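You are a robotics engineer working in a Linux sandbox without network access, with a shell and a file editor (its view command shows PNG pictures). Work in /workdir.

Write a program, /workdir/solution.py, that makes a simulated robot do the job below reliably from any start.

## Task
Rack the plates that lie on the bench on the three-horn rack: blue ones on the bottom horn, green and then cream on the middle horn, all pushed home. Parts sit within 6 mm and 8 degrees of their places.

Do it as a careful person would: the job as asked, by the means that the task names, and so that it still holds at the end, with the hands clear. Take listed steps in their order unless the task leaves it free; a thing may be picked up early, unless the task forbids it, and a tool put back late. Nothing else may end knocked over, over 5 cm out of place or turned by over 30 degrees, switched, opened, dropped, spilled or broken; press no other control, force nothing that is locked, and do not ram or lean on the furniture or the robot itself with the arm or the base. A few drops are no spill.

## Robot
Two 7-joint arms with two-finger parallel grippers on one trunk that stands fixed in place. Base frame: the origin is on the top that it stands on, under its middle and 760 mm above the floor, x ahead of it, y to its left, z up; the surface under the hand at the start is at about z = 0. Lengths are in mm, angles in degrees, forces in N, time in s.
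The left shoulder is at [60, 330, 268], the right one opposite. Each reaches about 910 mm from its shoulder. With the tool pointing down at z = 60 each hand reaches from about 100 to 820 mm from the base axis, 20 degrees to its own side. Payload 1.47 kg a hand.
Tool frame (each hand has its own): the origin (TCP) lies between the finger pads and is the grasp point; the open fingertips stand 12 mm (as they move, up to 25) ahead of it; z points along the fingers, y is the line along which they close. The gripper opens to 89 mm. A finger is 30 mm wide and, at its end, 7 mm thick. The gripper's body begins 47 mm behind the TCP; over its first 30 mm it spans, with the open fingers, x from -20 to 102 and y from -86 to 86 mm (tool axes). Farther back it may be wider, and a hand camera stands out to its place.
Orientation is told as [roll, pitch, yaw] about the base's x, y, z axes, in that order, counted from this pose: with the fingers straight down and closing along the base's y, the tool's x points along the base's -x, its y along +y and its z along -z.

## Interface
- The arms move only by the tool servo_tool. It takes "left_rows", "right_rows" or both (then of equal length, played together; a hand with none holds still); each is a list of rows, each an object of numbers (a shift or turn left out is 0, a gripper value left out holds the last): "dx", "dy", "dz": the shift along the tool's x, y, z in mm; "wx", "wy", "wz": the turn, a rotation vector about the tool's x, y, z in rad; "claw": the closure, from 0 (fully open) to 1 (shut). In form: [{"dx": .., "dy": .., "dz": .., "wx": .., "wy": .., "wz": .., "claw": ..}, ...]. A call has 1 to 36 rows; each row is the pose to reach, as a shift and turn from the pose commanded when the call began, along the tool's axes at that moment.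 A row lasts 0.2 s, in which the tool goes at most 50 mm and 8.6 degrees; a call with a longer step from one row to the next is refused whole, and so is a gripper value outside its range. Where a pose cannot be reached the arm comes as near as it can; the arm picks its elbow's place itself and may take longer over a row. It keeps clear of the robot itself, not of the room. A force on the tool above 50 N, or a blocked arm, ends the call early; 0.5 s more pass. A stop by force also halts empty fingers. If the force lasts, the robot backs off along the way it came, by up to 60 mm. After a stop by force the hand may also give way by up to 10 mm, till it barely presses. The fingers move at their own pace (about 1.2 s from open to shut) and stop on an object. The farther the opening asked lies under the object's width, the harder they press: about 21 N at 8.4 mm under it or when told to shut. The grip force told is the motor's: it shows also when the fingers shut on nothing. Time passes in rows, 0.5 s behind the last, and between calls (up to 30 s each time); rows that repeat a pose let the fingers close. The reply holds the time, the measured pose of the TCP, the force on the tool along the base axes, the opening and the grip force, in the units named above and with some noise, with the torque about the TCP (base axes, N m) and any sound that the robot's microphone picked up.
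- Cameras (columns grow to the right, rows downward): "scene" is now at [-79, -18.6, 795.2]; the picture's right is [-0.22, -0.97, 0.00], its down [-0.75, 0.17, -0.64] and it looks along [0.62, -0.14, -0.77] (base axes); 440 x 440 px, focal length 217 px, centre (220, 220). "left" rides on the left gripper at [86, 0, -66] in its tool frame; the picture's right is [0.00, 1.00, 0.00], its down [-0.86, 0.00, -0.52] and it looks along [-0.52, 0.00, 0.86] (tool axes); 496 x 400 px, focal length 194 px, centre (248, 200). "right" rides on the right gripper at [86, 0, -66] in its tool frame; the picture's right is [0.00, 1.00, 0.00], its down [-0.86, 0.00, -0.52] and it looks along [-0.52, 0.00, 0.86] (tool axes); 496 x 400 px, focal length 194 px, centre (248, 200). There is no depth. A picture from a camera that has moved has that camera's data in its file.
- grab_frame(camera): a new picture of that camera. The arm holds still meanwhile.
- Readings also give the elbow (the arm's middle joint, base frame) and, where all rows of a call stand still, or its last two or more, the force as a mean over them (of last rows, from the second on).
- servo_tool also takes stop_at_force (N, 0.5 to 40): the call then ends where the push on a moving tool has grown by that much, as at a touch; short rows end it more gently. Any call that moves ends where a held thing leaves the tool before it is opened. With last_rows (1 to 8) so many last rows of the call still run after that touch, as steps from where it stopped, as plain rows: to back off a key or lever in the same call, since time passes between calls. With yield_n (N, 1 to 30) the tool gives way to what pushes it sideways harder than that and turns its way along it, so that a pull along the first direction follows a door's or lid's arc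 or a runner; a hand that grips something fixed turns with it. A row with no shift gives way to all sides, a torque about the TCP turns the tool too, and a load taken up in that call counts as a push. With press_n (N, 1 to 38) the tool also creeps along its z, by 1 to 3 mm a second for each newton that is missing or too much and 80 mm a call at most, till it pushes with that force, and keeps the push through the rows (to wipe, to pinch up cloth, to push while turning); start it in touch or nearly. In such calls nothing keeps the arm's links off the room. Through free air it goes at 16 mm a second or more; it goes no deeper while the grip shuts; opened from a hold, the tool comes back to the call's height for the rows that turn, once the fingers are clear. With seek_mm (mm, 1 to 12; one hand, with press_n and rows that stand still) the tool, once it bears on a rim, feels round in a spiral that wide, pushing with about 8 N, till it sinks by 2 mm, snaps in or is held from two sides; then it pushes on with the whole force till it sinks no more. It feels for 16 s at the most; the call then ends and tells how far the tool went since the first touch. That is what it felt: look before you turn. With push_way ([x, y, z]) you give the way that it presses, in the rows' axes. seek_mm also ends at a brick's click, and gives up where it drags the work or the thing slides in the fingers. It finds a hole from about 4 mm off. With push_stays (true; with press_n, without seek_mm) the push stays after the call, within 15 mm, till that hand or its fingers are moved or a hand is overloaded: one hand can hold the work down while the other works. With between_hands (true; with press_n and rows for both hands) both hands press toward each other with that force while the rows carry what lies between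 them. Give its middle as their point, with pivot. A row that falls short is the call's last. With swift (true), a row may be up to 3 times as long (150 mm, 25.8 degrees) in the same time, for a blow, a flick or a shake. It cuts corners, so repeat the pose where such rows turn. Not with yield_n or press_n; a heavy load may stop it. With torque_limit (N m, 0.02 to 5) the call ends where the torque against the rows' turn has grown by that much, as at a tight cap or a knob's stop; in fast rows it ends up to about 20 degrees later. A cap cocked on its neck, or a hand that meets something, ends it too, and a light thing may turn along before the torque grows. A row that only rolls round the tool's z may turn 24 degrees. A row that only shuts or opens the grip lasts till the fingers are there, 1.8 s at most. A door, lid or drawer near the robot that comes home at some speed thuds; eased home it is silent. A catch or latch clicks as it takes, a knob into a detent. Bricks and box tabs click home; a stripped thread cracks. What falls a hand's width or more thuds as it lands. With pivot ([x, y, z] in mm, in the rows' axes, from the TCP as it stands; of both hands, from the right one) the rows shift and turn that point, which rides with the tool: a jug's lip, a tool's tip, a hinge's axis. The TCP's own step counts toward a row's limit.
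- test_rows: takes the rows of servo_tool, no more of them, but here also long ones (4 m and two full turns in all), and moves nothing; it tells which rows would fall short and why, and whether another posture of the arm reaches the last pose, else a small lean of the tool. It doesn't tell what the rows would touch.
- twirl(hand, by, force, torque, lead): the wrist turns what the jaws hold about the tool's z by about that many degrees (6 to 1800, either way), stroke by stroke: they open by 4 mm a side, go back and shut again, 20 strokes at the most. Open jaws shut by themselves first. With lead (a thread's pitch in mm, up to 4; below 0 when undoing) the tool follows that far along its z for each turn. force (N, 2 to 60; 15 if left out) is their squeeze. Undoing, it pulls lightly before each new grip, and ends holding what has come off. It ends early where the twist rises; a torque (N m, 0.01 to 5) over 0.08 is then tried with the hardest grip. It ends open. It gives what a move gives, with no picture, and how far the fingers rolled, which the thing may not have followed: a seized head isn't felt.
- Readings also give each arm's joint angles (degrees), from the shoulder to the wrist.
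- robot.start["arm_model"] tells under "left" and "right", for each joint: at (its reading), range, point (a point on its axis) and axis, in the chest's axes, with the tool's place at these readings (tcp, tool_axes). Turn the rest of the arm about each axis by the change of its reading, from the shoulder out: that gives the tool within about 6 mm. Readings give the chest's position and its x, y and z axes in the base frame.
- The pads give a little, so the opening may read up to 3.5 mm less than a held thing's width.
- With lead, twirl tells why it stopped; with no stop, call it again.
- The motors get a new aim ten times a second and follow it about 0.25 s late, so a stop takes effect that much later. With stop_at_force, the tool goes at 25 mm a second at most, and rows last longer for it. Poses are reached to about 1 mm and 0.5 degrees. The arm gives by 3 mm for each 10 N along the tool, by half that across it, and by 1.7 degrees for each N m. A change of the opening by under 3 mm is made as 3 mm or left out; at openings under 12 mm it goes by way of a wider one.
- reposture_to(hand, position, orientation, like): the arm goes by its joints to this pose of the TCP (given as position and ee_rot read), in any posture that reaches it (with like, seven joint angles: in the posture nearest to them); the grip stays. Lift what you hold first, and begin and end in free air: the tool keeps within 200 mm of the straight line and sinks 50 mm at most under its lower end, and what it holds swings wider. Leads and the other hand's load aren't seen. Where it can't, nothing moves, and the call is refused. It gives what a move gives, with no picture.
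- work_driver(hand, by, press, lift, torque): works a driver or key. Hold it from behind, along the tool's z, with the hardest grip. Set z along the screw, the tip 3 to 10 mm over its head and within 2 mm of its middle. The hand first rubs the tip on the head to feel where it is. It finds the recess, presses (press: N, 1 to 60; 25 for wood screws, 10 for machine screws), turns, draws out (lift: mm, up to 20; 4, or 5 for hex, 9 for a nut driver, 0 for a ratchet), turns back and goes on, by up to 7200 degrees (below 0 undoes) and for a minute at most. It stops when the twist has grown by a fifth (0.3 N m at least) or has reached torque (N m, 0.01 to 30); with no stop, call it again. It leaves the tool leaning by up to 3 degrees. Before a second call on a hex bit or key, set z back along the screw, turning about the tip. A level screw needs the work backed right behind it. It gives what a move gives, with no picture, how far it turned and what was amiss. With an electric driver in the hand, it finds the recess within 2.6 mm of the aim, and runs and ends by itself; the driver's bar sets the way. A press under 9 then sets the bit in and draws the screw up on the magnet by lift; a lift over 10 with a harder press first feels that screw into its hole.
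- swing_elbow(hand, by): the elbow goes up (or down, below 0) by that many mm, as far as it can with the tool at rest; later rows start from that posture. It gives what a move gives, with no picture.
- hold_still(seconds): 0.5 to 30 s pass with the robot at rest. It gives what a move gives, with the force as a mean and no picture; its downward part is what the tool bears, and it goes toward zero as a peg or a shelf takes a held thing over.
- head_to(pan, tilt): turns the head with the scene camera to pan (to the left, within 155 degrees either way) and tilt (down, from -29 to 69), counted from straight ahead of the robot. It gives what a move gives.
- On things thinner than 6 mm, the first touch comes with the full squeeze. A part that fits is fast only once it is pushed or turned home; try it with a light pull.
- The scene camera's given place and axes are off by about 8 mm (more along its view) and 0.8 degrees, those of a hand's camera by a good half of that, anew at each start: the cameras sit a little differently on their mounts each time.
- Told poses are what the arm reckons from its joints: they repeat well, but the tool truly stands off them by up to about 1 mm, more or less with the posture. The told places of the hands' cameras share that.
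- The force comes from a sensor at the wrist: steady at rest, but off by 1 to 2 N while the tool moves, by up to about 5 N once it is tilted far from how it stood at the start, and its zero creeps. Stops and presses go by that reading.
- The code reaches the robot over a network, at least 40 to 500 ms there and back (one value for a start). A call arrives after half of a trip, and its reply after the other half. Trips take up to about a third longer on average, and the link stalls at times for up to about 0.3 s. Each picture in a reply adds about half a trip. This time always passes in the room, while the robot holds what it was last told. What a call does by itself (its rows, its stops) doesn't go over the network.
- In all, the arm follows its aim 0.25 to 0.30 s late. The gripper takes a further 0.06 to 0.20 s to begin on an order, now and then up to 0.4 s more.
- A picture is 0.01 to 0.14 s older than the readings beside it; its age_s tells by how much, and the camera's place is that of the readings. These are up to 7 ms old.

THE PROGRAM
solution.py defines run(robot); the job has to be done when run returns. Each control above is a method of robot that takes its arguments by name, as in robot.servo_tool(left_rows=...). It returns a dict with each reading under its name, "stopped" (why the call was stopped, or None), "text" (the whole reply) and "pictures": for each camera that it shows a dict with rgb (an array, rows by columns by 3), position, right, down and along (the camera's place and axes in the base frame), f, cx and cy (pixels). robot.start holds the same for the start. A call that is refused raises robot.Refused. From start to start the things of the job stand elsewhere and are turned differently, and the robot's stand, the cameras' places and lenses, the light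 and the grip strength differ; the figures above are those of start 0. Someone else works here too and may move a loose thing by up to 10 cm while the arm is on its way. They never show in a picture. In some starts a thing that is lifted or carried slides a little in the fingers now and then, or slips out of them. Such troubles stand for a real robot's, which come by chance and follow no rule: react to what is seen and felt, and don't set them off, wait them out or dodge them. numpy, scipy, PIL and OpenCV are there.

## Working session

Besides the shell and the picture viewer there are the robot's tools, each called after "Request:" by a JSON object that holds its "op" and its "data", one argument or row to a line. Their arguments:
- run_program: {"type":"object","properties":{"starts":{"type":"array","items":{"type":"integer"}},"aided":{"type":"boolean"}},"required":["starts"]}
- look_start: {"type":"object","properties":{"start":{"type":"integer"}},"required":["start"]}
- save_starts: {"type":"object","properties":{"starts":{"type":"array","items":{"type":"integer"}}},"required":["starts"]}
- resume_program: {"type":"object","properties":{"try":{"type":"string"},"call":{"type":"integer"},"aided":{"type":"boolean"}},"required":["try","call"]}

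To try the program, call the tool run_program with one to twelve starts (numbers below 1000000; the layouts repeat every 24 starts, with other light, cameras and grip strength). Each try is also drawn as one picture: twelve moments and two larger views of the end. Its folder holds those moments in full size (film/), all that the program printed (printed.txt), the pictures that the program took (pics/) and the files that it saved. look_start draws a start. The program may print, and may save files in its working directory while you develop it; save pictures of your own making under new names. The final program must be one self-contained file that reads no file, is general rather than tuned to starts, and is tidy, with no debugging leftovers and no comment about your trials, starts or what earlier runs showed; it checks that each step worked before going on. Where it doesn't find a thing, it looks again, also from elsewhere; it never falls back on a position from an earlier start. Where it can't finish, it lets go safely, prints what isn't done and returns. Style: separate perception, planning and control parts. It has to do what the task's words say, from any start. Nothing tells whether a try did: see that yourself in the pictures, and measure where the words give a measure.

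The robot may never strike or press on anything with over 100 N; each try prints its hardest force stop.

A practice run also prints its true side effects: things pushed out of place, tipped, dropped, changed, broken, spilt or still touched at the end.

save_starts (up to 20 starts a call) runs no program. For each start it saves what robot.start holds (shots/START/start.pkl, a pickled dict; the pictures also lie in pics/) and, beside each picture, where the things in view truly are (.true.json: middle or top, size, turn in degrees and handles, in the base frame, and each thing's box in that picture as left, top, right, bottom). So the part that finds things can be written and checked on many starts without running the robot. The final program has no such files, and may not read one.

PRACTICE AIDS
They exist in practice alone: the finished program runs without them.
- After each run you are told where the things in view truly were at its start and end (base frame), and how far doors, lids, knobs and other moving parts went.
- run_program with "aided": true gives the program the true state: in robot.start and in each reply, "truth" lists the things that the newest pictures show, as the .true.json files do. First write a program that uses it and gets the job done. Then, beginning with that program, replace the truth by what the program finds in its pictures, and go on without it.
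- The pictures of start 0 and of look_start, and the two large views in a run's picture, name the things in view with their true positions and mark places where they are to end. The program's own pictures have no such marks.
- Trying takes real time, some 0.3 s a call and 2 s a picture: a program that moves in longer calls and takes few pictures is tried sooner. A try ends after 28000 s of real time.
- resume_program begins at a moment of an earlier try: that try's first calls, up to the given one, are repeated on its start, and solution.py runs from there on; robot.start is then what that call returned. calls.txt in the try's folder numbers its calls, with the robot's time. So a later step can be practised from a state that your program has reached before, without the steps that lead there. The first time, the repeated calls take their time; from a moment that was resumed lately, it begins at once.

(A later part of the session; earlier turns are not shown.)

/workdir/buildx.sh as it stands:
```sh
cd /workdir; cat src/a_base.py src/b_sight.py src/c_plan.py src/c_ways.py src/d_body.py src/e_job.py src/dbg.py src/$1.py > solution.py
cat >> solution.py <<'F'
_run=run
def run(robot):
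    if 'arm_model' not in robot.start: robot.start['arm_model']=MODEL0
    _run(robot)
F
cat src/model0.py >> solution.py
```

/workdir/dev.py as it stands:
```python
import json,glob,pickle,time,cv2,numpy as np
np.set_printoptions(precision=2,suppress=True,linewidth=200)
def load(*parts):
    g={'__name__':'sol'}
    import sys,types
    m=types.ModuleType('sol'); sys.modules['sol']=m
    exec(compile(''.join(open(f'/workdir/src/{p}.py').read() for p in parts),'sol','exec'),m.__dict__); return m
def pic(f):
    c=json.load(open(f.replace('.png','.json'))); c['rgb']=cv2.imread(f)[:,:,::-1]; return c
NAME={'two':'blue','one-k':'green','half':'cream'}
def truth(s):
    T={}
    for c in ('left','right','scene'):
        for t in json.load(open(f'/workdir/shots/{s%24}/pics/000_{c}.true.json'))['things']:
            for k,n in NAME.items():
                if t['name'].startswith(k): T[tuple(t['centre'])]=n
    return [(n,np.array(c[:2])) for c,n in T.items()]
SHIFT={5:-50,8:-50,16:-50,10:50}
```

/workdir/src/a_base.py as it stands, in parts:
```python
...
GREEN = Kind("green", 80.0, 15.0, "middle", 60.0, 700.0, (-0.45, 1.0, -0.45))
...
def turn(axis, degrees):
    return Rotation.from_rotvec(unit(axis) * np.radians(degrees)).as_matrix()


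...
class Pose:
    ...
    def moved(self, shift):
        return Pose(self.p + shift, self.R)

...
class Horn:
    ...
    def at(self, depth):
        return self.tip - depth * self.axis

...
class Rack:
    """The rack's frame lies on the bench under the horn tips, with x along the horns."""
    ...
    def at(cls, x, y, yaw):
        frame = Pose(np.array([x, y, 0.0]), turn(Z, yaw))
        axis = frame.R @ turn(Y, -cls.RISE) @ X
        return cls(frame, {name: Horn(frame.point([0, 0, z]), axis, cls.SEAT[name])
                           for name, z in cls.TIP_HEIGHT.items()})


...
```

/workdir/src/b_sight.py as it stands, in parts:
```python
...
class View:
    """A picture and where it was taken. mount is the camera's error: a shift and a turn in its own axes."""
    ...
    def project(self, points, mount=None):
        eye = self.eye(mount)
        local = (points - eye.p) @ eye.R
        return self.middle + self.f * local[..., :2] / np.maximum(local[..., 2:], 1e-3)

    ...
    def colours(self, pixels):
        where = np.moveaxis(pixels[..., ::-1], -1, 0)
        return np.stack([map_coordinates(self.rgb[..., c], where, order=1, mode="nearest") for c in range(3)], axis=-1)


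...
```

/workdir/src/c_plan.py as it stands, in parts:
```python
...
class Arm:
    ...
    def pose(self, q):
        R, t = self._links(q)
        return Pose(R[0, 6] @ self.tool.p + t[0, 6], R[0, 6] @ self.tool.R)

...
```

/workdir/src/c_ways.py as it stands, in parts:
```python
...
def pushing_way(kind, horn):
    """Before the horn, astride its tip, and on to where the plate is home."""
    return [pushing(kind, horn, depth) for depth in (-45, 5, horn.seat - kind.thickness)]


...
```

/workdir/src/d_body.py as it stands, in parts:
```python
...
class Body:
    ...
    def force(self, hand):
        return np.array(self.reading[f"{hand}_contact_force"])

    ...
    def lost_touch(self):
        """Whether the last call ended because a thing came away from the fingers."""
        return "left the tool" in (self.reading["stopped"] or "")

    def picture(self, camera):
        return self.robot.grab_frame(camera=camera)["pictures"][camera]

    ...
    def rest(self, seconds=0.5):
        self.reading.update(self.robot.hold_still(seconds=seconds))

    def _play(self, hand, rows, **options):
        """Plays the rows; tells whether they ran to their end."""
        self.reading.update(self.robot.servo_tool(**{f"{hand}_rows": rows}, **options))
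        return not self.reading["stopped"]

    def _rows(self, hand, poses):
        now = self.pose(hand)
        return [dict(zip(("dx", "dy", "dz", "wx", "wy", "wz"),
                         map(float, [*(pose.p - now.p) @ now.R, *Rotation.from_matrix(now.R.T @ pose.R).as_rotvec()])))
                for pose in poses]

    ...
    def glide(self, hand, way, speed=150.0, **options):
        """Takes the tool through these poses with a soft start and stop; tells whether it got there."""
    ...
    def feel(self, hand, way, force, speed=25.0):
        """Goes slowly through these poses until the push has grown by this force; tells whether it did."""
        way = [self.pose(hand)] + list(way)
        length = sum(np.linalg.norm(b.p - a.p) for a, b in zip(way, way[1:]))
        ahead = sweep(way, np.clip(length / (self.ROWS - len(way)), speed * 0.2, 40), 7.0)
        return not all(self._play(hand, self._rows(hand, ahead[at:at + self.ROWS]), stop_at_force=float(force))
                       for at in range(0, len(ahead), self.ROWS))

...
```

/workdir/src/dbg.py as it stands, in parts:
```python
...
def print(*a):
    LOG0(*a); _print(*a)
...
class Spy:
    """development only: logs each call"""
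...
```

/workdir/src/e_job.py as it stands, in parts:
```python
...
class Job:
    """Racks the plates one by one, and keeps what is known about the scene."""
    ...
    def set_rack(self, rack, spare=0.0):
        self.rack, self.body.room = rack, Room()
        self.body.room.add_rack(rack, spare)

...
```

```bash
cd /workdir && grep -n '@@' runs/019_start34/calls.log | cut -c1-150 | sed -n 25,60p; grep -n -B5 -A8 '@@ push green short \[1.2 1. \]' runs/019_start34/calls.log | cut -c1-250; grep '!' runs/019_start34/calls.log | sed 's/[0-9]\+/N/g' | cut -c1-200 | sort | uniq -c | sort -rn | head -20
```

```text
433:@@ hover right blue [ 501.4 -260. ] offset [ 1.3 -1.4] err [ 0.8 -0.5]
447:@@ hover right blue [ 488.4 -233.6] offset [ 1.2 -1. ] err [ 0.5 -0.6]
461:@@ hover right blue [ 467.6 -187.8] offset [ 1.2 -1.2] err [-0.2 -0. ]
477:@@ hover right blue [ 463.4 -173.6] offset [ 1.3 -1.1] err [ 0.8 -0.7]
492:@@ hover right blue [ 459.9 -160. ] offset [ 1.3 -1.2] err [ 0.2 -0.2]
506:@@ hover right blue [ 455.5 -143.3] offset [ 1.2 -0.9] err [ 0.7 -0.2]
520:@@ hover right blue [ 449.3 -121.9] offset [ 1.1 -0.7] err [ 0.4 -0.6]
533:@@ hover left blue [ 444.6 -105.6] offset [0.8 0.1] err [-0.6  0.5]
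552:@@ held blue [45.6  0.5 57. ] slip [ 0.5 -1.6  1.2] tilt 86 yaw 87.0
556:@@ held blue [45.6  0.2 56.7] slip [ 0.2 -1.4  1.3] tilt 87 yaw 87.0
572:@@ push blue short [1.7 1.5] [344.0, -600.0, 148.0] 87 88.0 F [ 0.7  0.4 -2.7]
585:@@ hover left green [508.1 182.4] offset [-0.6 -0.9] err [-1.5  0.5]
604:@@ held green [38.7  0.5 46. ] slip [ 0.5  0.1 -0.1] tilt 87 yaw 90.0
608:@@ held green [39.2  0.4 46. ] slip [ 0.4  0.4 -0.5] tilt 87 yaw 90.0
623:@@ push green short [1.2 1.1] [278.0, -600.0, 385.0] 87 90.0 F [ 1.4  1.  -2.4]
635:@@ hover left green [727.4 208.5] offset [-0.   0.4] err [-0.6  1. ]
654:@@ held green [39.8  0.4 45.1] slip [ 0.4  1.5 -0.2] tilt 86 yaw -67.0
658:@@ held green [39.9  0.6 45.1] slip [ 0.6  1.5 -0.3] tilt 87 yaw -70.0
673:@@ push green short [1.4 1.1] [293.0, -600.0, 385.0] 87 -70.0 F [ 2.8 -0.1 -3.5]
686:@@ hover right green [ 750.9 -185. ] offset [ 0.6 -1. ] err [ 0.5 -0. ]
699:@@ hover left green [ 532.7 -129.9] offset [0.5 0.3] err [0.2 1.4]
718:@@ held green [38.9  0.  46.2] slip [ 0.   0.1 -0.4] tilt 86 yaw 85.0
722:@@ held green [38.2  0.2 46.2] slip [ 0.2 -0.5  0.1] tilt 87 yaw 86.0
738:@@ push green short [1.2 1. ] [308.0, -600.0, 386.0] 87 86.0 F [ 1.7  1.1 -3.5]
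755:@@ hover right green [ 732.4 -549.5] offset [0.3 0.2] err [ 0.7 -1.3]
771:@@ hover right green [ 657.9 -513.5] offset [ 0.5 -0.5] err [ 0.4 -1. ]
788:@@ hover right green [ 529.2 -341.2] offset [ 1.9 -1.2] err [ 1.1 -1.4]
804:@@ hover left green [ 463.6 -199. ] offset [1.  0.7] err [-0.3  0.7]
823:@@ held green [38.4  0.7 46.2] slip [ 0.7 -0.3 -0.1] tilt 86 yaw 84.0
827:@@ held green [38.   0.1 46.4] slip [ 0.1 -0.7  0.1] tilt 87 yaw 85.0
849:@@ push green short [43.3  8.6  4.1  3.5] [325.0, -600.0, 387.0] 87 91.0 F [ 1.1  1.4 -2. ]
873:@@ hover right cream [718.6 -12.4] offset [ 1.  -1.7] err [ 0.6 -0.1]
897:@@ hover left cream [622.4  -1.7] offset [ 0.8 -0.9] err [0.3 1.4]
933:@@ held cream [34.1  0.5 41.2] slip [ 0.5 -0.3  0.6] tilt 87 yaw 51.0
939:@@ held cream [34.2  0.  41.7] slip [ 0.  -0.6  0.1] tilt 87 yaw 51.0
967:@@ push cream short [2.2 2. ] [338.0, -600.0, 388.0] 87 52.0 F [ 2.8  0.  -2.3]
733-  #686 servo11 r t1285.4 p[441.3,-578.4,407.6] e[58.5,-7.1,163.5] F[-0.6,2.3,-3.2] T[-0.57,0.13,0.18] g61.9/0.2 q[0,-3,-5,107,-56,96,12] {'stop_at_force': 10.0} 
734-  #687 servo15 r t1289.0 p[346.7,-577.6,404.8] e[58.5,-7.0,164.0] F[5.9,3.2,-1.5] T[-0.56,0.17,0.21] g61.9/0.7 q[2,-22,-8,125,-59,97,12]  
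735-  #688 servo18 r t1292.8 p[334.5,-577.1,404.2] e[58.6,-6.1,165.4] F[2.1,1.0,-3.3] T[-0.56,0.12,0.1] g61.6/0.0 q[2,-26,-8,129,-60,96,12] {'stop_at_force': 26.0} STOP row 16 (right hand): the force on the tool changed by as much as
736-  #689 servo10 r t1295.2 p[334.3,-577.3,404.1] e[58.5,-5.8,165.8] F[1.7,1.1,-3.5] T[-0.61,0.08,0.14] g61.6/0.1 q[2,-27,-7,129,-60,95,12] {'stop_at_force': 26.0} STOP row 9 (right hand): the force on the tool changed by as much as 
737-  #690 grab_frame {'camera': 'right'}
738:@@ push green short [1.2 1. ] [308.0, -600.0, 386.0] 87 86.0 F [ 1.7  1.1 -3.5]
739-  #691 servo9 r t1297.9 p[491.7,-579.6,410.2] e[58.6,-7.2,163.3] F[-0.5,2.0,-3.1] T[-0.53,0.12,0.16] g61.9/0.1 q[2,7,-8,95,-55,97,10]  
740-  #692 repos l t1299.7 p[454.8,90.6,251.7] e[51.9,-1.9,159.9] F[0.6,-3.4,0.5] T[0.34,0.05,-0.23] g79.0/0.1 q[-14,4,23,119,50,78,-30]  
741-  #693 repos l t1301.4 p[509.7,230.2,420.5] e[0.2,13.0,-179.9] F[-0.1,-0.7,0.6] T[0.12,0.01,0.02] g79.0/0.1 q[-22,-14,30,102,6,78,8]  
742-  #694 repos r t1303.1 p[456.6,-435.3,345.9] e[18.8,-21.0,172.4] F[-0.5,1.0,-1.6] T[-0.2,0.05,0.08] g61.9/0.2 q[-11,4,8,94,-18,104,0]  
743-  #695 repos r t1304.7 p[430.0,-255.7,382.2] e[-24.7,-19.4,-162.9] F[-0.2,0.6,-0.1] T[-0.06,0.01,0.02] g61.9/0.1 q[-10,1,9,91,19,113,-11]  
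744-  #696 repos r t1306.3 p[386.1,-110.5,501.7] e[-58.4,2.2,-142.4] F[-0.2,-0.1,-0.2] T[0.03,0.02,-0.03] g61.9/0.1 q[-39,-2,40,90,55,120,-21]  
745-  #697 repos r t1308.2 p[465.7,-231.0,507.5] e[-29.9,17.8,-165.3] F[-0.2,-0.2,0.7] T[-0.04,0.02,-0.01] g61.9/0.1 q[-88,-32,50,91,62,118,-39]  
746-  #698 repos r t1310.5 p[530.4,-439.1,419.8] e[0.0,13.0,-179.7] F[-0.6,0.5,0.0] T[-0.07,-0.06,-0.02] g61.9/0.0 q[-126,-58,55,92,64,110,-54]  
    234      ! ['stops so far: N, the hardest at N N']
      1      ! ['stops so far: N, the hardest at N N', 'stopped in row N (right hand): the force on the tool passed its limit at N N (the readings are from after the stop); the commanded pose is now the measu
```

```bash
cd /workdir && cat > src/x_exp.py <<'E'
def run(robot):
    r=Spy(robot); job=Job(r); b=job.body; job.set_rack(Rack.at(426,-600,0)); horn=job.rack.horns['middle']; kind=GREEN
    horn.seat-=30
    before,astride,home=pushing_way(kind,horn)
    def show(tag):
        b.picture('right'); t=sorted([t for t in r.truth if t['name'].startswith('one-k') and t['centre'][2]>100],key=lambda t:t['centre'][0])
        print('@@',tag,'%.1f'%((b.pose('right').p-home.p)@horn.axis),b.force('right'),(b.reading['stopped'] or '')[30:62],[(x['centre'][0],x['yaw']) for x in t])
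    for k in range(6):
        for j in range(2): b.feel("right", [home.moved(-14 * horn.axis)], 26, 8)
        b.picture('right')
        b.glide('right',[astride,before],120)
        for j in range(3 if k<3 else 1): b.rest(30)
        b.glide('right',[astride,home.moved(6*horn.axis)],40)
        b.feel("right", [home.moved(-14 * horn.axis)], 5, 5); show(k)
E
sh buildx.sh x_exp
```

```text
(no output)
```

Request:
{"op": "resume_program", "data": {
  "try": "019_start34",
  "call": 687,
  "aided": true
}}

```text
start 34: the program ran to its end; ended at 1750 s after 54 calls; force stops 0; side effects: plate green is still touched; picture: runs/023_start34/film.png
truly, at the start (base frame, mm): two-kilo weight plate middle [506.0, -31.0, 10.0], turned 93.0 degrees; two-kilo weight plate middle [519.0, -489.0, 10.0], turned 99.0 degrees; two-kilo weight plate middle [524.0, -256.0, 10.0], turned 87.0 degrees; one-kilo weight plate middle [509.0, 181.0, 8.0], turned 88.0 degrees; one-kilo weight plate middle [728.0, 208.0, 8.0], turned 112.0 degrees; one-kilo weight plate middle [751.0, -186.0, 8.0], turned 89.0 degrees; one-kilo weight plate middle [732.0, -548.0, 8.0], turned 96.0 degrees; half-kilo weight plate middle [529.0, -696.0, 6.0], turned 95.0 degrees; half-kilo weight plate middle [719.0, -14.0, 6.0], turned 83.0 degrees; half-kilo weight plate middle [717.0, -356.0, 6.0], turned 93.0 degrees; half-kilo weight plate middle [745.0, -736.0, 6.0], turned 83.0 degrees; one-and-a-half-kilo weight plate middle [279.0, -600.0, 600.0], turned 92.0 degrees; one-and-a-half-kilo weight plate middle [298.0, -600.0, 601.0], turned 95.0 degrees
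truly, at the end (base frame, mm): two-kilo weight plate middle [306.0, -600.0, 146.0], turned 77.0 degrees; two-kilo weight plate middle [344.0, -600.0, 148.0], turned 88.0 degrees; two-kilo weight plate middle [325.0, -600.0, 147.0], turned 88.0 degrees; one-kilo weight plate middle [278.0, -600.0, 385.0], turned 90.0 degrees; one-kilo weight plate middle [293.0, -600.0, 385.0], turned 92.0 degrees; one-kilo weight plate middle [308.0, -600.0, 386.0], turned 93.0 degrees; one-kilo weight plate middle [732.0, -548.0, 8.0], turned 96.0 degrees; half-kilo weight plate middle [529.0, -696.0, 6.0], turned 95.0 degrees; half-kilo weight plate middle [719.0, -14.0, 6.0], turned 83.0 degrees; half-kilo weight plate middle [717.0, -356.0, 6.0], turned 93.0 degrees; half-kilo weight plate middle [745.0, -736.0, 6.0], turned 83.0 degrees; one-and-a-half-kilo weight plate middle [298.0, -600.0, 601.0], turned 95.0 degrees; one-and-a-half-kilo weight plate middle [279.0, -600.0, 600.0], turned 92.0 degrees; five-kilo weight plate middle [283.0, -600.0, 145.0], turned 92.0 degrees
@@ 0 2.8 [ 0.6  1.7 -3.1]  the force on the tool changed b [(278.0, 91.0), (293.0, 93.0), (308.0, 94.0)]
@@ 1 2.6 [ 0.4  1.8 -3.3]  the force on the tool changed b [(278.0, 91.0), (293.0, 93.0), (308.0, 94.0)]
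@@ 2 2.3 [ 0.7  1.4 -2.9]  the force on the tool changed b [(278.0, 91.0), (293.0, 93.0), (308.0, 94.0)]
@@ 3 2.5 [ 1.1  1.4 -3. ]  the force on the tool changed b [(278.0, 91.0), (293.0, 93.0), (308.0, 93.0)]
@@ 4 2.3 [ 0.3  1.7 -2.4]  the force on the tool changed b [(278.0, 90.0), (293.0, 92.0), (308.0, 93.0)]
@@ 5 2.2 [ 0.9  1.2 -3. ]  the force on the tool changed b [(278.0, 90.0), (293.0, 92.0), (308.0, 93.0)]
```

```bash
cd /workdir && head -32 runs/023_start34/calls.log | cut -c1-260; ls runs/023_start34/pics | head -30
```

```text
  #1 servo18 r t1292.8 p[363.6,-567.5,414.3] e[58.1,-1.9,169.6] F[2.4,4.0,0.0] T[-0.39,0.1,0.01] g62.3/0.3 q[4,-26,-7,127,-60,92,13] {'stop_at_force': 26.0} STOP row 16 (right hand): the force on the tool changed by as much as
  #2 servo30 r t1299.4 p[334.8,-573.4,406.4] e[58.4,-6.3,166.6] F[2.1,1.4,-3.4] T[-0.61,0.03,0.12] g61.6/0.0 q[2,-27,-7,129,-59,95,11] {'stop_at_force': 26.0} STOP row 30 (right hand): the force on the tool changed by as much as
  #3 grab_frame {'camera': 'right'}
  #4 servo9 r t1302.1 p[491.2,-579.2,410.0] e[58.6,-7.3,163.5] F[-0.5,2.1,-3.1] T[-0.55,0.11,0.16] g61.9/0.1 q[1,6,-7,96,-55,96,10]  
  #5 hold_ r t1332.7 p[490.8,-579.2,410.1] e[58.6,-7.3,163.6] F[-0.6,2.2,-3.0] T[-0.53,0.11,0.17] g61.9/0.1 q[1,6,-7,96,-56,96,10]  
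  #6 hold_ r t1363.3 p[490.8,-579.2,410.1] e[58.6,-7.3,163.6] F[-0.7,2.2,-3.1] T[-0.54,0.11,0.19] g61.9/0.1 q[1,6,-7,96,-56,96,10]  
  #7 hold_ r t1394.0 p[490.8,-579.2,410.1] e[58.6,-7.3,163.6] F[-0.6,2.1,-2.9] T[-0.53,0.11,0.18] g61.9/0.0 q[1,6,-7,96,-56,96,10]  
  #8 servo22 r t1399.0 p[339.1,-579.1,402.8] e[58.6,-7.3,163.6] F[-0.4,2.4,-2.6] T[-0.5,0.11,0.16] g61.9/0.0 q[0,-23,-6,127,-58,96,12]  
  #9 servo20 r t1400.9 p[336.2,-579.5,402.7] e[58.6,-7.3,163.7] F[0.6,1.7,-3.1] T[-0.51,0.16,0.14] g61.9/0.1 q[0,-24,-6,127,-58,96,11] {'stop_at_force': 5.0} STOP row 6 (right hand): the force on the tool changed by as much as 
  #10 grab_frame {'camera': 'right'}
@@ 0 2.8 [ 0.6  1.7 -3.1]  the force on the tool changed b [(278.0, 91.0), (293.0, 93.0), (308.0, 94.0)]
  #11 servo11 r t1403.4 p[335.0,-579.2,403.0] e[58.4,-6.7,165.5] F[1.0,1.0,-2.7] T[-0.53,0.1,0.17] g61.6/0.1 q[1,-26,-6,129,-59,95,11] {'stop_at_force': 26.0} STOP row 8 (right hand): the force on the tool changed by as much as 
  #12 servo10 r t1405.5 p[334.8,-579.0,403.0] e[58.6,-6.3,166.0] F[1.2,0.7,-2.6] T[-0.47,0.05,0.21] g61.6/0.1 q[1,-26,-6,129,-59,94,11] {'stop_at_force': 26.0} STOP row 7 (right hand): the force on the tool changed by as much as 
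  #13 grab_frame {'camera': 'right'}
  #14 servo9 r t1408.1 p[491.9,-579.6,409.8] e[58.4,-7.4,163.3] F[-0.5,2.2,-2.8] T[-0.51,0.1,0.17] g61.9/0.0 q[0,7,-6,95,-55,97,10]  
  #15 hold_ r t1438.8 p[491.4,-579.8,410.0] e[58.4,-7.3,163.4] F[-0.5,2.0,-2.8] T[-0.5,0.12,0.15] g61.9/0.0 q[0,7,-6,95,-55,97,10]  
  #16 hold_ r t1469.4 p[491.4,-579.8,410.0] e[58.4,-7.3,163.4] F[-0.7,1.9,-2.8] T[-0.49,0.09,0.18] g61.9/0.2 q[0,7,-6,95,-55,97,10]  
  #17 hold_ r t1500.0 p[491.4,-579.8,410.0] e[58.4,-7.3,163.4] F[-0.5,2.1,-2.8] T[-0.51,0.11,0.16] g61.9/0.1 q[0,7,-6,95,-55,97,10]  
  #18 servo22 r t1505.1 p[338.9,-578.9,402.4] e[58.8,-7.0,163.4] F[-0.2,2.0,-2.9] T[-0.51,0.13,0.12] g61.9/0.0 q[0,-23,-6,127,-58,96,12]  
  #19 servo20 r t1507.0 p[336.0,-579.0,402.2] e[58.7,-7.1,163.7] F[0.4,1.8,-3.3] T[-0.54,0.13,0.19] g61.6/0.1 q[0,-24,-6,127,-58,96,12] {'stop_at_force': 5.0} STOP row 7 (right hand): the force on the tool changed by as much as 
  #20 grab_frame {'camera': 'right'}
@@ 1 2.6 [ 0.4  1.8 -3.3]  the force on the tool changed b [(278.0, 91.0), (293.0, 93.0), (308.0, 94.0)]
  #21 servo11 r t1509.6 p[335.7,-578.6,402.4] e[58.6,-6.9,164.5] F[-0.4,2.1,-2.8] T[-0.5,0.1,0.16] g61.9/0.0 q[0,-25,-6,128,-59,95,11] {'stop_at_force': 26.0} STOP row 9 (right hand): the force on the tool changed by as much as 
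  #22 servo11 r t1511.9 p[335.2,-579.0,402.4] e[58.6,-6.7,165.2] F[2.3,0.9,-2.6] T[-0.57,0.1,0.18] g61.6/0.0 q[0,-25,-6,129,-59,95,11] {'stop_at_force': 26.0} STOP row 8 (right hand): the force on the tool changed by as much as 
  #23 grab_frame {'camera': 'right'}
  #24 servo9 r t1514.5 p[491.6,-579.1,409.8] e[58.6,-7.3,163.3] F[-0.5,1.7,-2.4] T[-0.45,0.09,0.15] g61.9/0.1 q[0,7,-5,95,-56,97,10]  
  #25 hold_ r t1545.2 p[491.1,-579.3,409.6] e[58.6,-7.3,163.3] F[-0.6,1.8,-2.6] T[-0.47,0.09,0.15] g61.9/0.1 q[0,7,-5,95,-56,97,10]  
  #26 hold_ r t1575.8 p[491.1,-579.3,409.6] e[58.6,-7.3,163.3] F[-0.7,1.7,-2.5] T[-0.46,0.08,0.17] g61.9/0.0 q[0,7,-5,95,-56,97,10]  
  #27 hold_ r t1606.4 p[491.1,-579.3,409.6] e[58.6,-7.3,163.3] F[-0.7,1.7,-2.6] T[-0.45,0.08,0.18] g61.9/0.0 q[0,7,-5,95,-56,97,10]  
  #28 servo22 r t1611.5 p[338.7,-579.6,403.2] e[58.6,-7.3,163.8] F[-0.6,2.3,-2.5] T[-0.51,0.09,0.16] g61.9/0.1 q[-1,-23,-5,127,-58,96,11]  
  #29 servo20 r t1613.4 p[335.7,-579.3,402.9] e[58.6,-7.3,163.9] F[0.7,1.4,-2.9] T[-0.45,0.12,0.16] g61.6/0.0 q[-1,-24,-5,127,-58,96,11] {'stop_at_force': 5.0} STOP row 7 (right hand): the force on the tool changed by as much as 
  #30 grab_frame {'camera': 'right'}
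754_right.json
754_right.png
762_right.json
762_right.png
765_right.json
765_right.png
773_right.json
773_right.png
776_right.json
776_right.png
784_right.json
784_right.png
787_right.json
787_right.png
793_right.json
793_right.png
796_right.json
796_right.png
801_right.json
801_right.png
804_right.json
804_right.png
810_right.json
810_right.png
```

```bash
cd /workdir && grep -B8 '@@ push green short \[1.4 1.1\]' runs/019_start34/calls.log | cut -c1-220; for r in runs/01*; do echo $r $(grep -c '@@ push' $r/calls.log 2>/dev/null) $(grep -c 'passed its limit at' $r/calls.log 2>/dev/null); done; python3 -c "
import pickle
L=pickle.load(open('runs/019_start34/log.pkl','rb'))
print([(l['n'],l['tag']) for l in L if l['tag']!='work'][:60])"; ls runs/019_start34/pics | head -20
```

```text
  #623 repos r t1151.0 p[509.0,-527.3,400.4] e[32.9,-25.6,-155.8] F[-0.7,1.3,-2.1] T[-0.37,-0.03,0.1] g61.9/0.1 q[-30,0,25,97,-41,88,-33]  
  #624 repos r t1152.7 p[491.3,-579.1,410.4] e[58.6,-7.2,163.6] F[-0.7,2.1,-3.4] T[-0.57,0.1,0.17] g61.9/0.1 q[2,6,-8,96,-55,96,10]  
  #625 servo1 r t1153.6 p[491.2,-579.1,410.5] e[58.6,-7.4,163.7] F[-0.5,2.1,-3.1] T[-0.54,0.11,0.16] g61.9/0.0 q[2,6,-8,96,-55,96,10]  
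  #626 servo11 r t1156.4 p[440.7,-579.5,407.0] e[58.6,-7.4,163.7] F[-0.3,2.2,-3.1] T[-0.55,0.14,0.14] g61.9/0.2 q[2,-3,-8,107,-56,96,11] {'stop_at_force': 10.0} 
  #627 servo17 r t1160.5 p[332.0,-577.6,403.6] e[58.8,-6.9,164.1] F[6.4,0.9,0.1] T[-0.54,0.19,0.27] g62.3/1.1 q[4,-25,-9,128,-60,98,12]  
  #628 servo18 r t1164.2 p[319.7,-577.5,403.1] e[58.9,-6.0,165.3] F[1.6,1.0,-2.5] T[-0.56,0.08,0.18] g61.9/0.5 q[4,-29,-9,131,-61,97,12] {'stop_at_force': 26.0} STOP row 16 (right hand): the force on the tool changed by 
  #629 servo10 r t1166.5 p[319.4,-577.8,403.0] e[58.9,-5.5,166.0] F[2.8,-0.1,-3.5] T[-0.56,0.06,0.16] g61.9/0.1 q[4,-30,-9,132,-61,96,12] {'stop_at_force': 26.0} STOP row 8 (right hand): the force on the tool changed by 
  #630 grab_frame {'camera': 'right'}
@@ push green short [1.4 1.1] [293.0, -600.0, 385.0] 87 -70.0 F [ 2.8 -0.1 -3.5]
runs/010_start0
runs/010_start1
runs/010_start11
runs/010_start7
runs/011_start0 0 0
runs/012_start0 0 0
runs/013_start1 0 0
runs/014_start24 0 0
runs/015_start24 1 0
runs/016_start24 0 0
runs/017_start24 1 2
runs/017_start34 2 2
runs/018_start24 0 30
runs/019_start24 11 6
runs/019_start34 11 2
[(2, 'head'), (4, 'head'), (17, 'cal'), (21, 'cal'), (25, 'cal'), (28, 'cal'), (33, 'cal'), (39, 'cal'), (43, 'cal'), (47, 'cal'), (51, 'cal'), (57, 'cal'), (63, 'rack'), (67, 'rack'), (70, 'rack'), (74, 'rack'), (77, 'rack'), (80, 'rack'), (106, 'band blue'), (109, 'band blue'), (124, 'push'), (232, 'band blue'), (235, 'band blue'), (250, 'push'), (519, 'band blue'), (522, 'band blue'), (537, 'push'), (567, 'band green'), (570, 'band green'), (584, 'push'), (613, 'band green'), (616, 'band green'), (630, 'push'), (672, 'band green'), (675, 'band green'), (690, 'push'), (770, 'band green'), (773, 'band green'), (790, 'push'), (834, 'band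 cream'), (837, 'band cream'), (851, 'push'), (896, 'band cream'), (899, 'band cream'), (913, 'push'), (958, 'band cream'), (961, 'band cream'), (976, 'push'), (1036, 'band cream'), (1039, 'band cream'), (1054, 'push')]
000_left.json
000_left.png
000_right.json
000_right.png
000_scene.json
000_scene.png
002_scene.json
002_scene.png
004_scene.json
004_scene.png
020_left.json
020_left.png
025_left.json
025_left.png
030_left.json
030_left.png
033_left.json
033_left.png
039_left.json
039_left.png
```

```bash
cd /workdir && cat > src/x_exp.py <<'E'
MODE='hard'
def run(robot):
    r=Spy(robot); job=Job(r); b=job.body; job.set_rack(Rack.at(426,-600,0)); horn=job.rack.horns['middle']; kind=GREEN
    horn.seat-=15
    before,astride,home=pushing_way(kind,horn)
    at=lambda: round(float((b.pose('right').p-home.p)@horn.axis),1)
    def show(tag):
        b.picture('right'); t=sorted([t for t in r.truth if t['name'].startswith('one-k') and t['centre'][2]>100],key=lambda t:t['centre'][0])
        print('@@',tag,at(),b.force('right'),(b.reading['stopped'] or '')[30:62],[(x['centre'][0],x['yaw']) for x in t])
    seq=[]
    b.feel("right", [home.moved(-14 * horn.axis)], 26 if MODE=='hard' else 4, 8 if MODE=='hard' else 4); show('first')
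    for k in range(24):
        b.glide('right',[home.moved(8*horn.axis)],40); b.rest(4)
        b.feel("right", [home.moved(-14 * horn.axis)], 5 if k<12 else 26, 5); seq.append(at())
        if k==11: show(k)
        if at()>8: break
    print(seq); show('end')
E
sh buildx.sh x_exp
```

```text
(no output)
```

Request:
{"op": "resume_program", "data": {
  "try": "019_start34",
  "call": 627,
  "aided": true
}}

```text
start 34: the program ran to its end; ended at 1267 s after 40 calls; force stops 1, the hardest at 311 N; side effects: plate green is still touched; picture: runs/024_start34/film.png
truly, at the start (base frame, mm): two-kilo weight plate middle [506.0, -31.0, 10.0], turned 93.0 degrees; two-kilo weight plate middle [519.0, -489.0, 10.0], turned 99.0 degrees; two-kilo weight plate middle [524.0, -256.0, 10.0], turned 87.0 degrees; one-kilo weight plate middle [509.0, 181.0, 8.0], turned 88.0 degrees; one-kilo weight plate middle [728.0, 208.0, 8.0], turned 112.0 degrees; one-kilo weight plate middle [751.0, -186.0, 8.0], turned 89.0 degrees; one-kilo weight plate middle [732.0, -548.0, 8.0], turned 96.0 degrees; half-kilo weight plate middle [529.0, -696.0, 6.0], turned 95.0 degrees; half-kilo weight plate middle [719.0, -14.0, 6.0], turned 83.0 degrees; half-kilo weight plate middle [717.0, -356.0, 6.0], turned 93.0 degrees; half-kilo weight plate middle [745.0, -736.0, 6.0], turned 83.0 degrees; one-and-a-half-kilo weight plate middle [279.0, -600.0, 600.0], turned 92.0 degrees; one-and-a-half-kilo weight plate middle [298.0, -600.0, 601.0], turned 95.0 degrees
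truly, at the end (base frame, mm): two-kilo weight plate middle [306.0, -600.0, 146.0], turned 77.0 degrees; two-kilo weight plate middle [344.0, -600.0, 148.0], turned 88.0 degrees; two-kilo weight plate middle [325.0, -600.0, 147.0], turned 88.0 degrees; one-kilo weight plate middle [282.0, -600.0, 385.0], turned 91.0 degrees; one-kilo weight plate middle [313.0, -600.0, 386.0], turned -83.0 degrees; one-kilo weight plate middle [751.0, -186.0, 8.0], turned 89.0 degrees; one-kilo weight plate middle [732.0, -548.0, 8.0], turned 96.0 degrees; half-kilo weight plate middle [529.0, -696.0, 6.0], turned 95.0 degrees; half-kilo weight plate middle [719.0, -14.0, 6.0], turned 83.0 degrees; half-kilo weight plate middle [717.0, -356.0, 6.0], turned 93.0 degrees; half-kilo weight plate middle [745.0, -736.0, 6.0], turned 83.0 degrees; one-and-a-half-kilo weight plate middle [298.0, -600.0, 601.0], turned 95.0 degrees; one-and-a-half-kilo weight plate middle [279.0, -600.0, 600.0], turned 92.0 degrees; five-kilo weight plate middle [283.0, -600.0, 145.0], turned 92.0 degrees
@@ first 1.2 [ 1.7  0.7 -3.1] : the force on the tool changed  [(278.0, 90.0), (293.0, -72.0)]
@@ 11 21.1 [ 0.   2.  -3.2] : the force on the tool changed  [(282.0, 91.0), (313.0, -83.0)]
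[1.8, 1.8, 1.9, 1.8, 1.8, 2.0, 1.8, 1.9, 1.7, 1.6, 1.9, 21.1]
@@ end 21.1 [ 0.   2.  -3.2] : the force on the tool changed  [(282.0, 91.0), (313.0, -83.0)]
```

```bash
cd /workdir && tail -8 runs/024_start34/calls.log | cut -c1-420; sed -i "s/^MODE=.*/MODE='soft'/; s/range(24)/range(40)/; s/5 if k<12 else 26, 5/3.5, 3/; s/home.moved(8\*horn.axis)/home.moved(6*horn.axis)/; s/b.rest(4)/b.rest(2)/" src/x_exp.py; sh buildx.sh x_exp
```

```text
     ! ['stops so far: 1, the hardest at 311 N']
  #38 servo34 r t1266.3 p[338.8,-563.3,415.4] e[58.5,-4.8,167.3] F[0.0,2.0,-3.2] T[-0.55,0.09,0.17] g68.4/0.0 q[4,-28,-6,128,-59,96,11] {'stop_at_force': 5.0} STOP row 14 (right hand): the force on the tool changed by as much as
     ! ['stops so far: 1, the hardest at 311 N']
  #39 grab_frame {'camera': 'right'}
@@ 11 21.1 [ 0.   2.  -3.2] : the force on the tool changed  [(282.0, 91.0), (313.0, -83.0)]
[1.8, 1.8, 1.9, 1.8, 1.8, 2.0, 1.8, 1.9, 1.7, 1.6, 1.9, 21.1]
  #40 grab_frame {'camera': 'right'}
@@ end 21.1 [ 0.   2.  -3.2] : the force on the tool changed  [(282.0, 91.0), (313.0, -83.0)]
```

Request:
{"op": "resume_program", "data": {
  "try": "019_start34",
  "call": 627,
  "aided": true
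}}

```text
start 34: the program ran to its end; ended at 1264 s after 52 calls; force stops 1, the hardest at 166 N; side effects: none; picture: runs/025_start34/film.png
truly, at the start (base frame, mm): two-kilo weight plate middle [506.0, -31.0, 10.0], turned 93.0 degrees; two-kilo weight plate middle [519.0, -489.0, 10.0], turned 99.0 degrees; two-kilo weight plate middle [524.0, -256.0, 10.0], turned 87.0 degrees; one-kilo weight plate middle [509.0, 181.0, 8.0], turned 88.0 degrees; one-kilo weight plate middle [728.0, 208.0, 8.0], turned 112.0 degrees; one-kilo weight plate middle [751.0, -186.0, 8.0], turned 89.0 degrees; one-kilo weight plate middle [732.0, -548.0, 8.0], turned 96.0 degrees; half-kilo weight plate middle [529.0, -696.0, 6.0], turned 95.0 degrees; half-kilo weight plate middle [719.0, -14.0, 6.0], turned 83.0 degrees; half-kilo weight plate middle [717.0, -356.0, 6.0], turned 93.0 degrees; half-kilo weight plate middle [745.0, -736.0, 6.0], turned 83.0 degrees; one-and-a-half-kilo weight plate middle [279.0, -600.0, 600.0], turned 92.0 degrees; one-and-a-half-kilo weight plate middle [298.0, -600.0, 601.0], turned 95.0 degrees
truly, at the end (base frame, mm): two-kilo weight plate middle [306.0, -600.0, 146.0], turned 77.0 degrees; two-kilo weight plate middle [344.0, -600.0, 148.0], turned 88.0 degrees; two-kilo weight plate middle [325.0, -600.0, 147.0], turned 88.0 degrees; one-kilo weight plate middle [284.0, -600.0, 385.0], turned 86.0 degrees; one-kilo weight plate middle [305.0, -600.0, 386.0], turned -37.0 degrees; one-kilo weight plate middle [751.0, -186.0, 8.0], turned 89.0 degrees; one-kilo weight plate middle [732.0, -548.0, 8.0], turned 96.0 degrees; half-kilo weight plate middle [529.0, -696.0, 6.0], turned 95.0 degrees;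 half-kilo weight plate middle [719.0, -14.0, 6.0], turned 83.0 degrees; half-kilo weight plate middle [717.0, -356.0, 6.0], turned 93.0 degrees; half-kilo weight plate middle [745.0, -736.0, 6.0], turned 83.0 degrees; one-and-a-half-kilo weight plate middle [298.0, -600.0, 601.0], turned 95.0 degrees; one-and-a-half-kilo weight plate middle [279.0, -600.0, 600.0], turned 92.0 degrees; five-kilo weight plate middle [283.0, -600.0, 145.0], turned 92.0 degrees
@@ first 10.9 [-0.5  1.7 -3.2]  the force on the tool changed b [(278.0, 90.0), (301.0, -70.0)]
@@ 11 1.9 [-0.1  2.  -3.3]  the force on the tool changed b [(278.0, 90.0), (293.0, -68.0)]
[2.9, 2.8, 2.7, 2.9, 2.3, 2.6, 2.2, 2.3, 1.9, 1.9, 2.0, 1.9, 1.6, 2.1, 1.9, 23.6]
@@ end 23.6 [-0.7  2.1 -3.4]  the force on the tool passed it [(284.0, 86.0), (305.0, -37.0)]
```

```bash
cd /workdir && cat > src/x_exp.py <<'E'
def run(robot):
    r=Spy(robot); job=Job(r); b=job.body; job.set_rack(Rack.at(426,-600,0)); horn=job.rack.horns['middle']; kind=GREEN
    horn.seat-=15
    before,astride,home=pushing_way(kind,horn)
    at=lambda: round(float((b.pose('right').p-home.p)@horn.axis),1)
    def show(tag):
        b.picture('right'); t=sorted([t for t in r.truth if t['name'].startswith('one-k') and t['centre'][2]>100],key=lambda t:t['centre'][0])
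        print('@@',tag,at(),b.force('right'),(b.reading['stopped'] or '')[30:62],[(x['centre'][0],x['yaw']) for x in t]); return t
    seq=[]
    for k in range(100):
        b._play('right',b._rows('right',[home.moved(d*horn.axis) for d in (9,4,-1,-2.5,8,12)])); seq.append(at())
        if b.reading['stopped'] and not b.lost_touch(): break
        b.rest(1.5)
        if k in(0,1,30,60): show(k)
    print(len(seq),seq[:5],seq[-3:]); show('end')
E
sh buildx.sh x_exp
```

```text
(no output)
```

Request:
{"op": "resume_program", "data": {
  "try": "019_start34",
  "call": 627,
  "aided": true
}}

```text
start 34: the program ran to its end; ended at 1231 s after 38 calls; force stops 1, the hardest at 173 N; side effects: none; picture: runs/026_start34/film.png
truly, at the start (base frame, mm): two-kilo weight plate middle [506.0, -31.0, 10.0], turned 93.0 degrees; two-kilo weight plate middle [519.0, -489.0, 10.0], turned 99.0 degrees; two-kilo weight plate middle [524.0, -256.0, 10.0], turned 87.0 degrees; one-kilo weight plate middle [509.0, 181.0, 8.0], turned 88.0 degrees; one-kilo weight plate middle [728.0, 208.0, 8.0], turned 112.0 degrees; one-kilo weight plate middle [751.0, -186.0, 8.0], turned 89.0 degrees; one-kilo weight plate middle [732.0, -548.0, 8.0], turned 96.0 degrees; half-kilo weight plate middle [529.0, -696.0, 6.0], turned 95.0 degrees; half-kilo weight plate middle [719.0, -14.0, 6.0], turned 83.0 degrees; half-kilo weight plate middle [717.0, -356.0, 6.0], turned 93.0 degrees; half-kilo weight plate middle [745.0, -736.0, 6.0], turned 83.0 degrees; one-and-a-half-kilo weight plate middle [279.0, -600.0, 600.0], turned 92.0 degrees; one-and-a-half-kilo weight plate middle [298.0, -600.0, 601.0], turned 95.0 degrees
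truly, at the end (base frame, mm): two-kilo weight plate middle [306.0, -600.0, 146.0], turned 77.0 degrees; two-kilo weight plate middle [344.0, -600.0, 148.0], turned 88.0 degrees; two-kilo weight plate middle [325.0, -600.0, 147.0], turned 88.0 degrees; one-kilo weight plate middle [280.0, -600.0, 385.0], turned 102.0 degrees; one-kilo weight plate middle [299.0, -600.0, 386.0], turned 96.0 degrees; one-kilo weight plate middle [751.0, -186.0, 8.0], turned 89.0 degrees; one-kilo weight plate middle [732.0, -548.0, 8.0], turned 96.0 degrees; half-kilo weight plate middle [529.0, -696.0, 6.0], turned 95.0 degrees; half-kilo weight plate middle [719.0, -14.0, 6.0], turned 83.0 degrees; half-kilo weight plate middle [717.0, -356.0, 6.0], turned 93.0 degrees; half-kilo weight plate middle [745.0, -736.0, 6.0], turned 83.0 degrees; one-and-a-half-kilo weight plate middle [298.0, -600.0, 601.0], turned 95.0 degrees; one-and-a-half-kilo weight plate middle [279.0, -600.0, 600.0], turned 92.0 degrees; five-kilo weight plate middle [283.0, -600.0, 145.0], turned 92.0 degrees
@@ 0 8.7 [-0.6  1.7 -3.1]  [(278.0, 90.0), (293.0, -71.0)]
@@ 1 12.1 [-0.5  2.  -2.9]  [(278.0, 90.0), (293.0, -71.0)]
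18 [8.7, 12.0, 12.0, 12.5, 12.2] [11.6, 12.2, 38.1]
@@ end 38.1 [-0.2  2.  -2.6]  the force on the tool passed it [(280.0, 101.0), (299.0, 96.0)]
```

```bash
cd /workdir && python3 - <<'E'
import pickle,glob,cv2,numpy as np
fs=sorted(glob.glob('runs/019_start34/pics/*.png'),key=lambda f:int(f.split('/')[-1].split('_')[0]))
L=pickle.load(open('runs/019_start34/log.pkl','rb'))
fs=[f for f in fs if not f.split('/')[-1].startswith('000')]
print(len(fs),len(L))
sel=[f for f,l in zip(fs,L) if l['cam']=='left' and l['pose']['left'][0][2]<200 and l['tag']=='work']
print(sel)
ims=[cv2.resize(cv2.imread(f)[20:260,128:368],None,fx=2,fy=2,interpolation=cv2.INTER_CUBIC) for f in sel[2:8]]
cv2.imwrite('pics/hov.png',np.vstack([np.hstack(ims[:3]),np.hstack(ims[3:6])]))
E
```

```text
179 179
['runs/019_start34/pics/105_left.png', 'runs/019_start34/pics/252_left.png', 'runs/019_start34/pics/555_left.png', 'runs/019_start34/pics/605_left.png', 'runs/019_start34/pics/653_left.png', 'runs/019_start34/pics/714_left.png', 'runs/019_start34/pics/816_left.png', 'runs/019_start34/pics/881_left.png', 'runs/019_start34/pics/945_left.png', 'runs/019_start34/pics/1008_left.png', 'runs/019_start34/pics/1088_left.png']
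```

View /workdir/pics/hov.png

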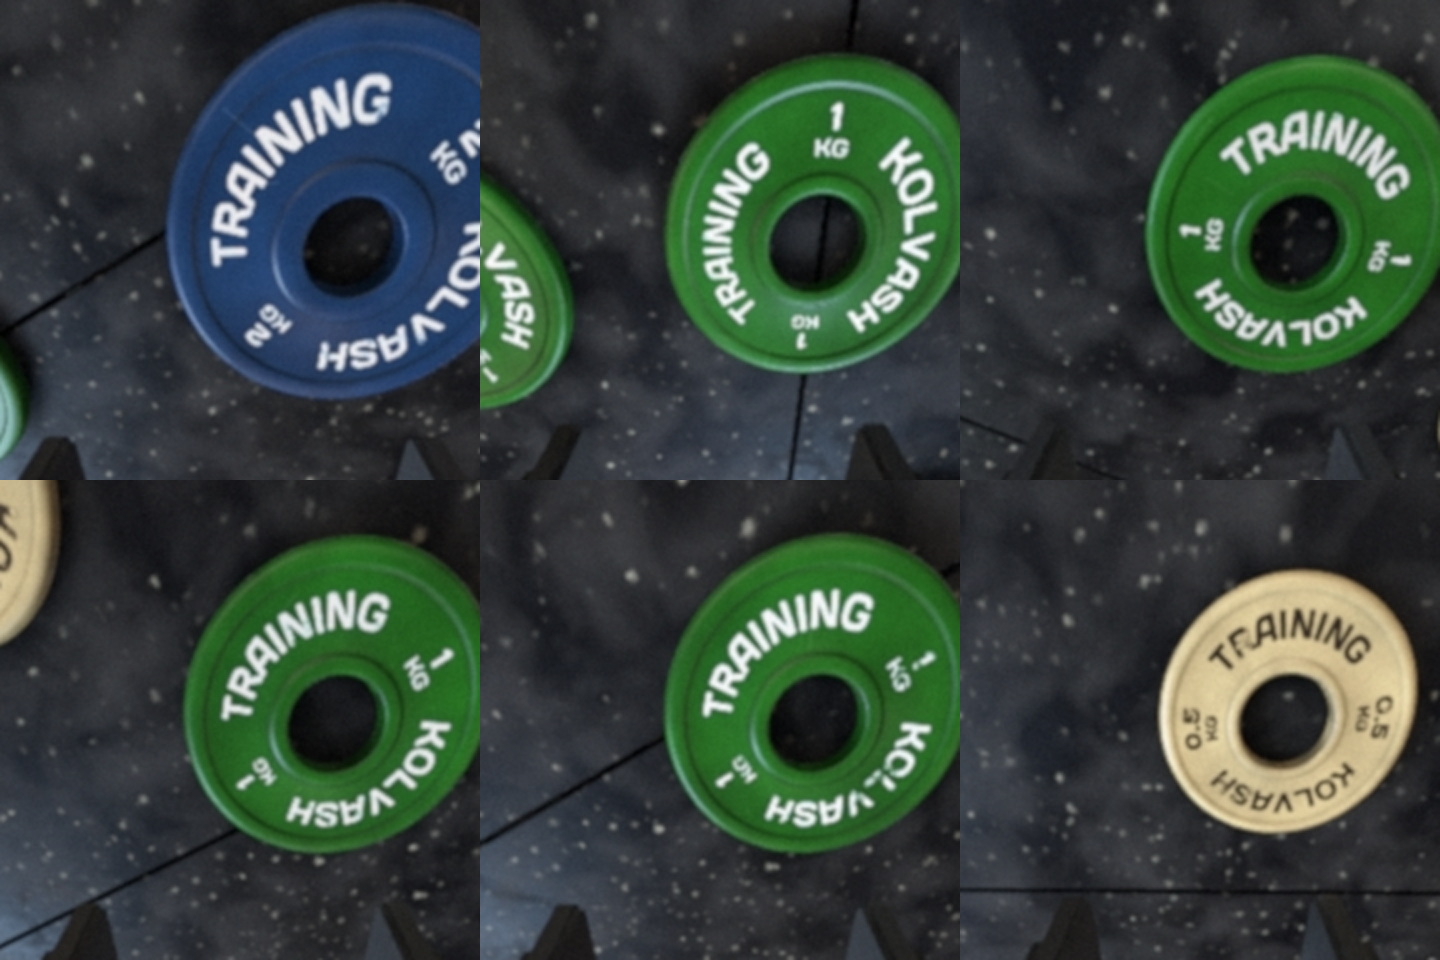

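```bash
cd /workdir && cat > t8.py <<'E'
from dev import *
import sys
m=load('a_base','b_sight')
def entries(run):
    fs=sorted(glob.glob(f'runs/{run}/pics/*.png'),key=lambda f:int(f.split('/')[-1].split('_')[0]))
    fs=[f for f in fs if not f.split('/')[-1].startswith('000')]
    L=pickle.load(open(f'runs/{run}/log.pkl','rb')); assert len(L)==len(fs)
    return list(zip(fs,L))
if __name__=='__main__':
  out=[]
  for run in sys.argv[1:]:
    row=[]
    for f,l in entries(run):
        if l['tag']!='push': continue
        v=m.View(pic(f),l['mount'],on_hand=False); P=l['pose']['right'][0]
        t=max((t for t in l['truth'] if abs(t['centre'][2]-P[2])<60 and abs(t['centre'][1]+600)<10),key=lambda t:t['centre'][0])
        n=m.turn(m.Y,-3)@m.X; c=np.array(t['centre'])+n*t['size'][2]/2; up=np.cross(n,m.Y)
        a,b=np.meshgrid(np.linspace(-100,100,200),np.linspace(100,-100,200))
        row.append(v.colours(v.project(c+a[...,None]*m.Y+b[...,None]*up)).astype(np.uint8)[:,:,::-1])
    row+=[row[0]*0]*(12-len(row)); out+=[np.hstack(row[:6]),np.hstack(row[6:])]
  cv2.imwrite('pics/faces.png',np.vstack(out))
E
python3 t8.py 019_start34 019_start24
```

```text
(no output)
```

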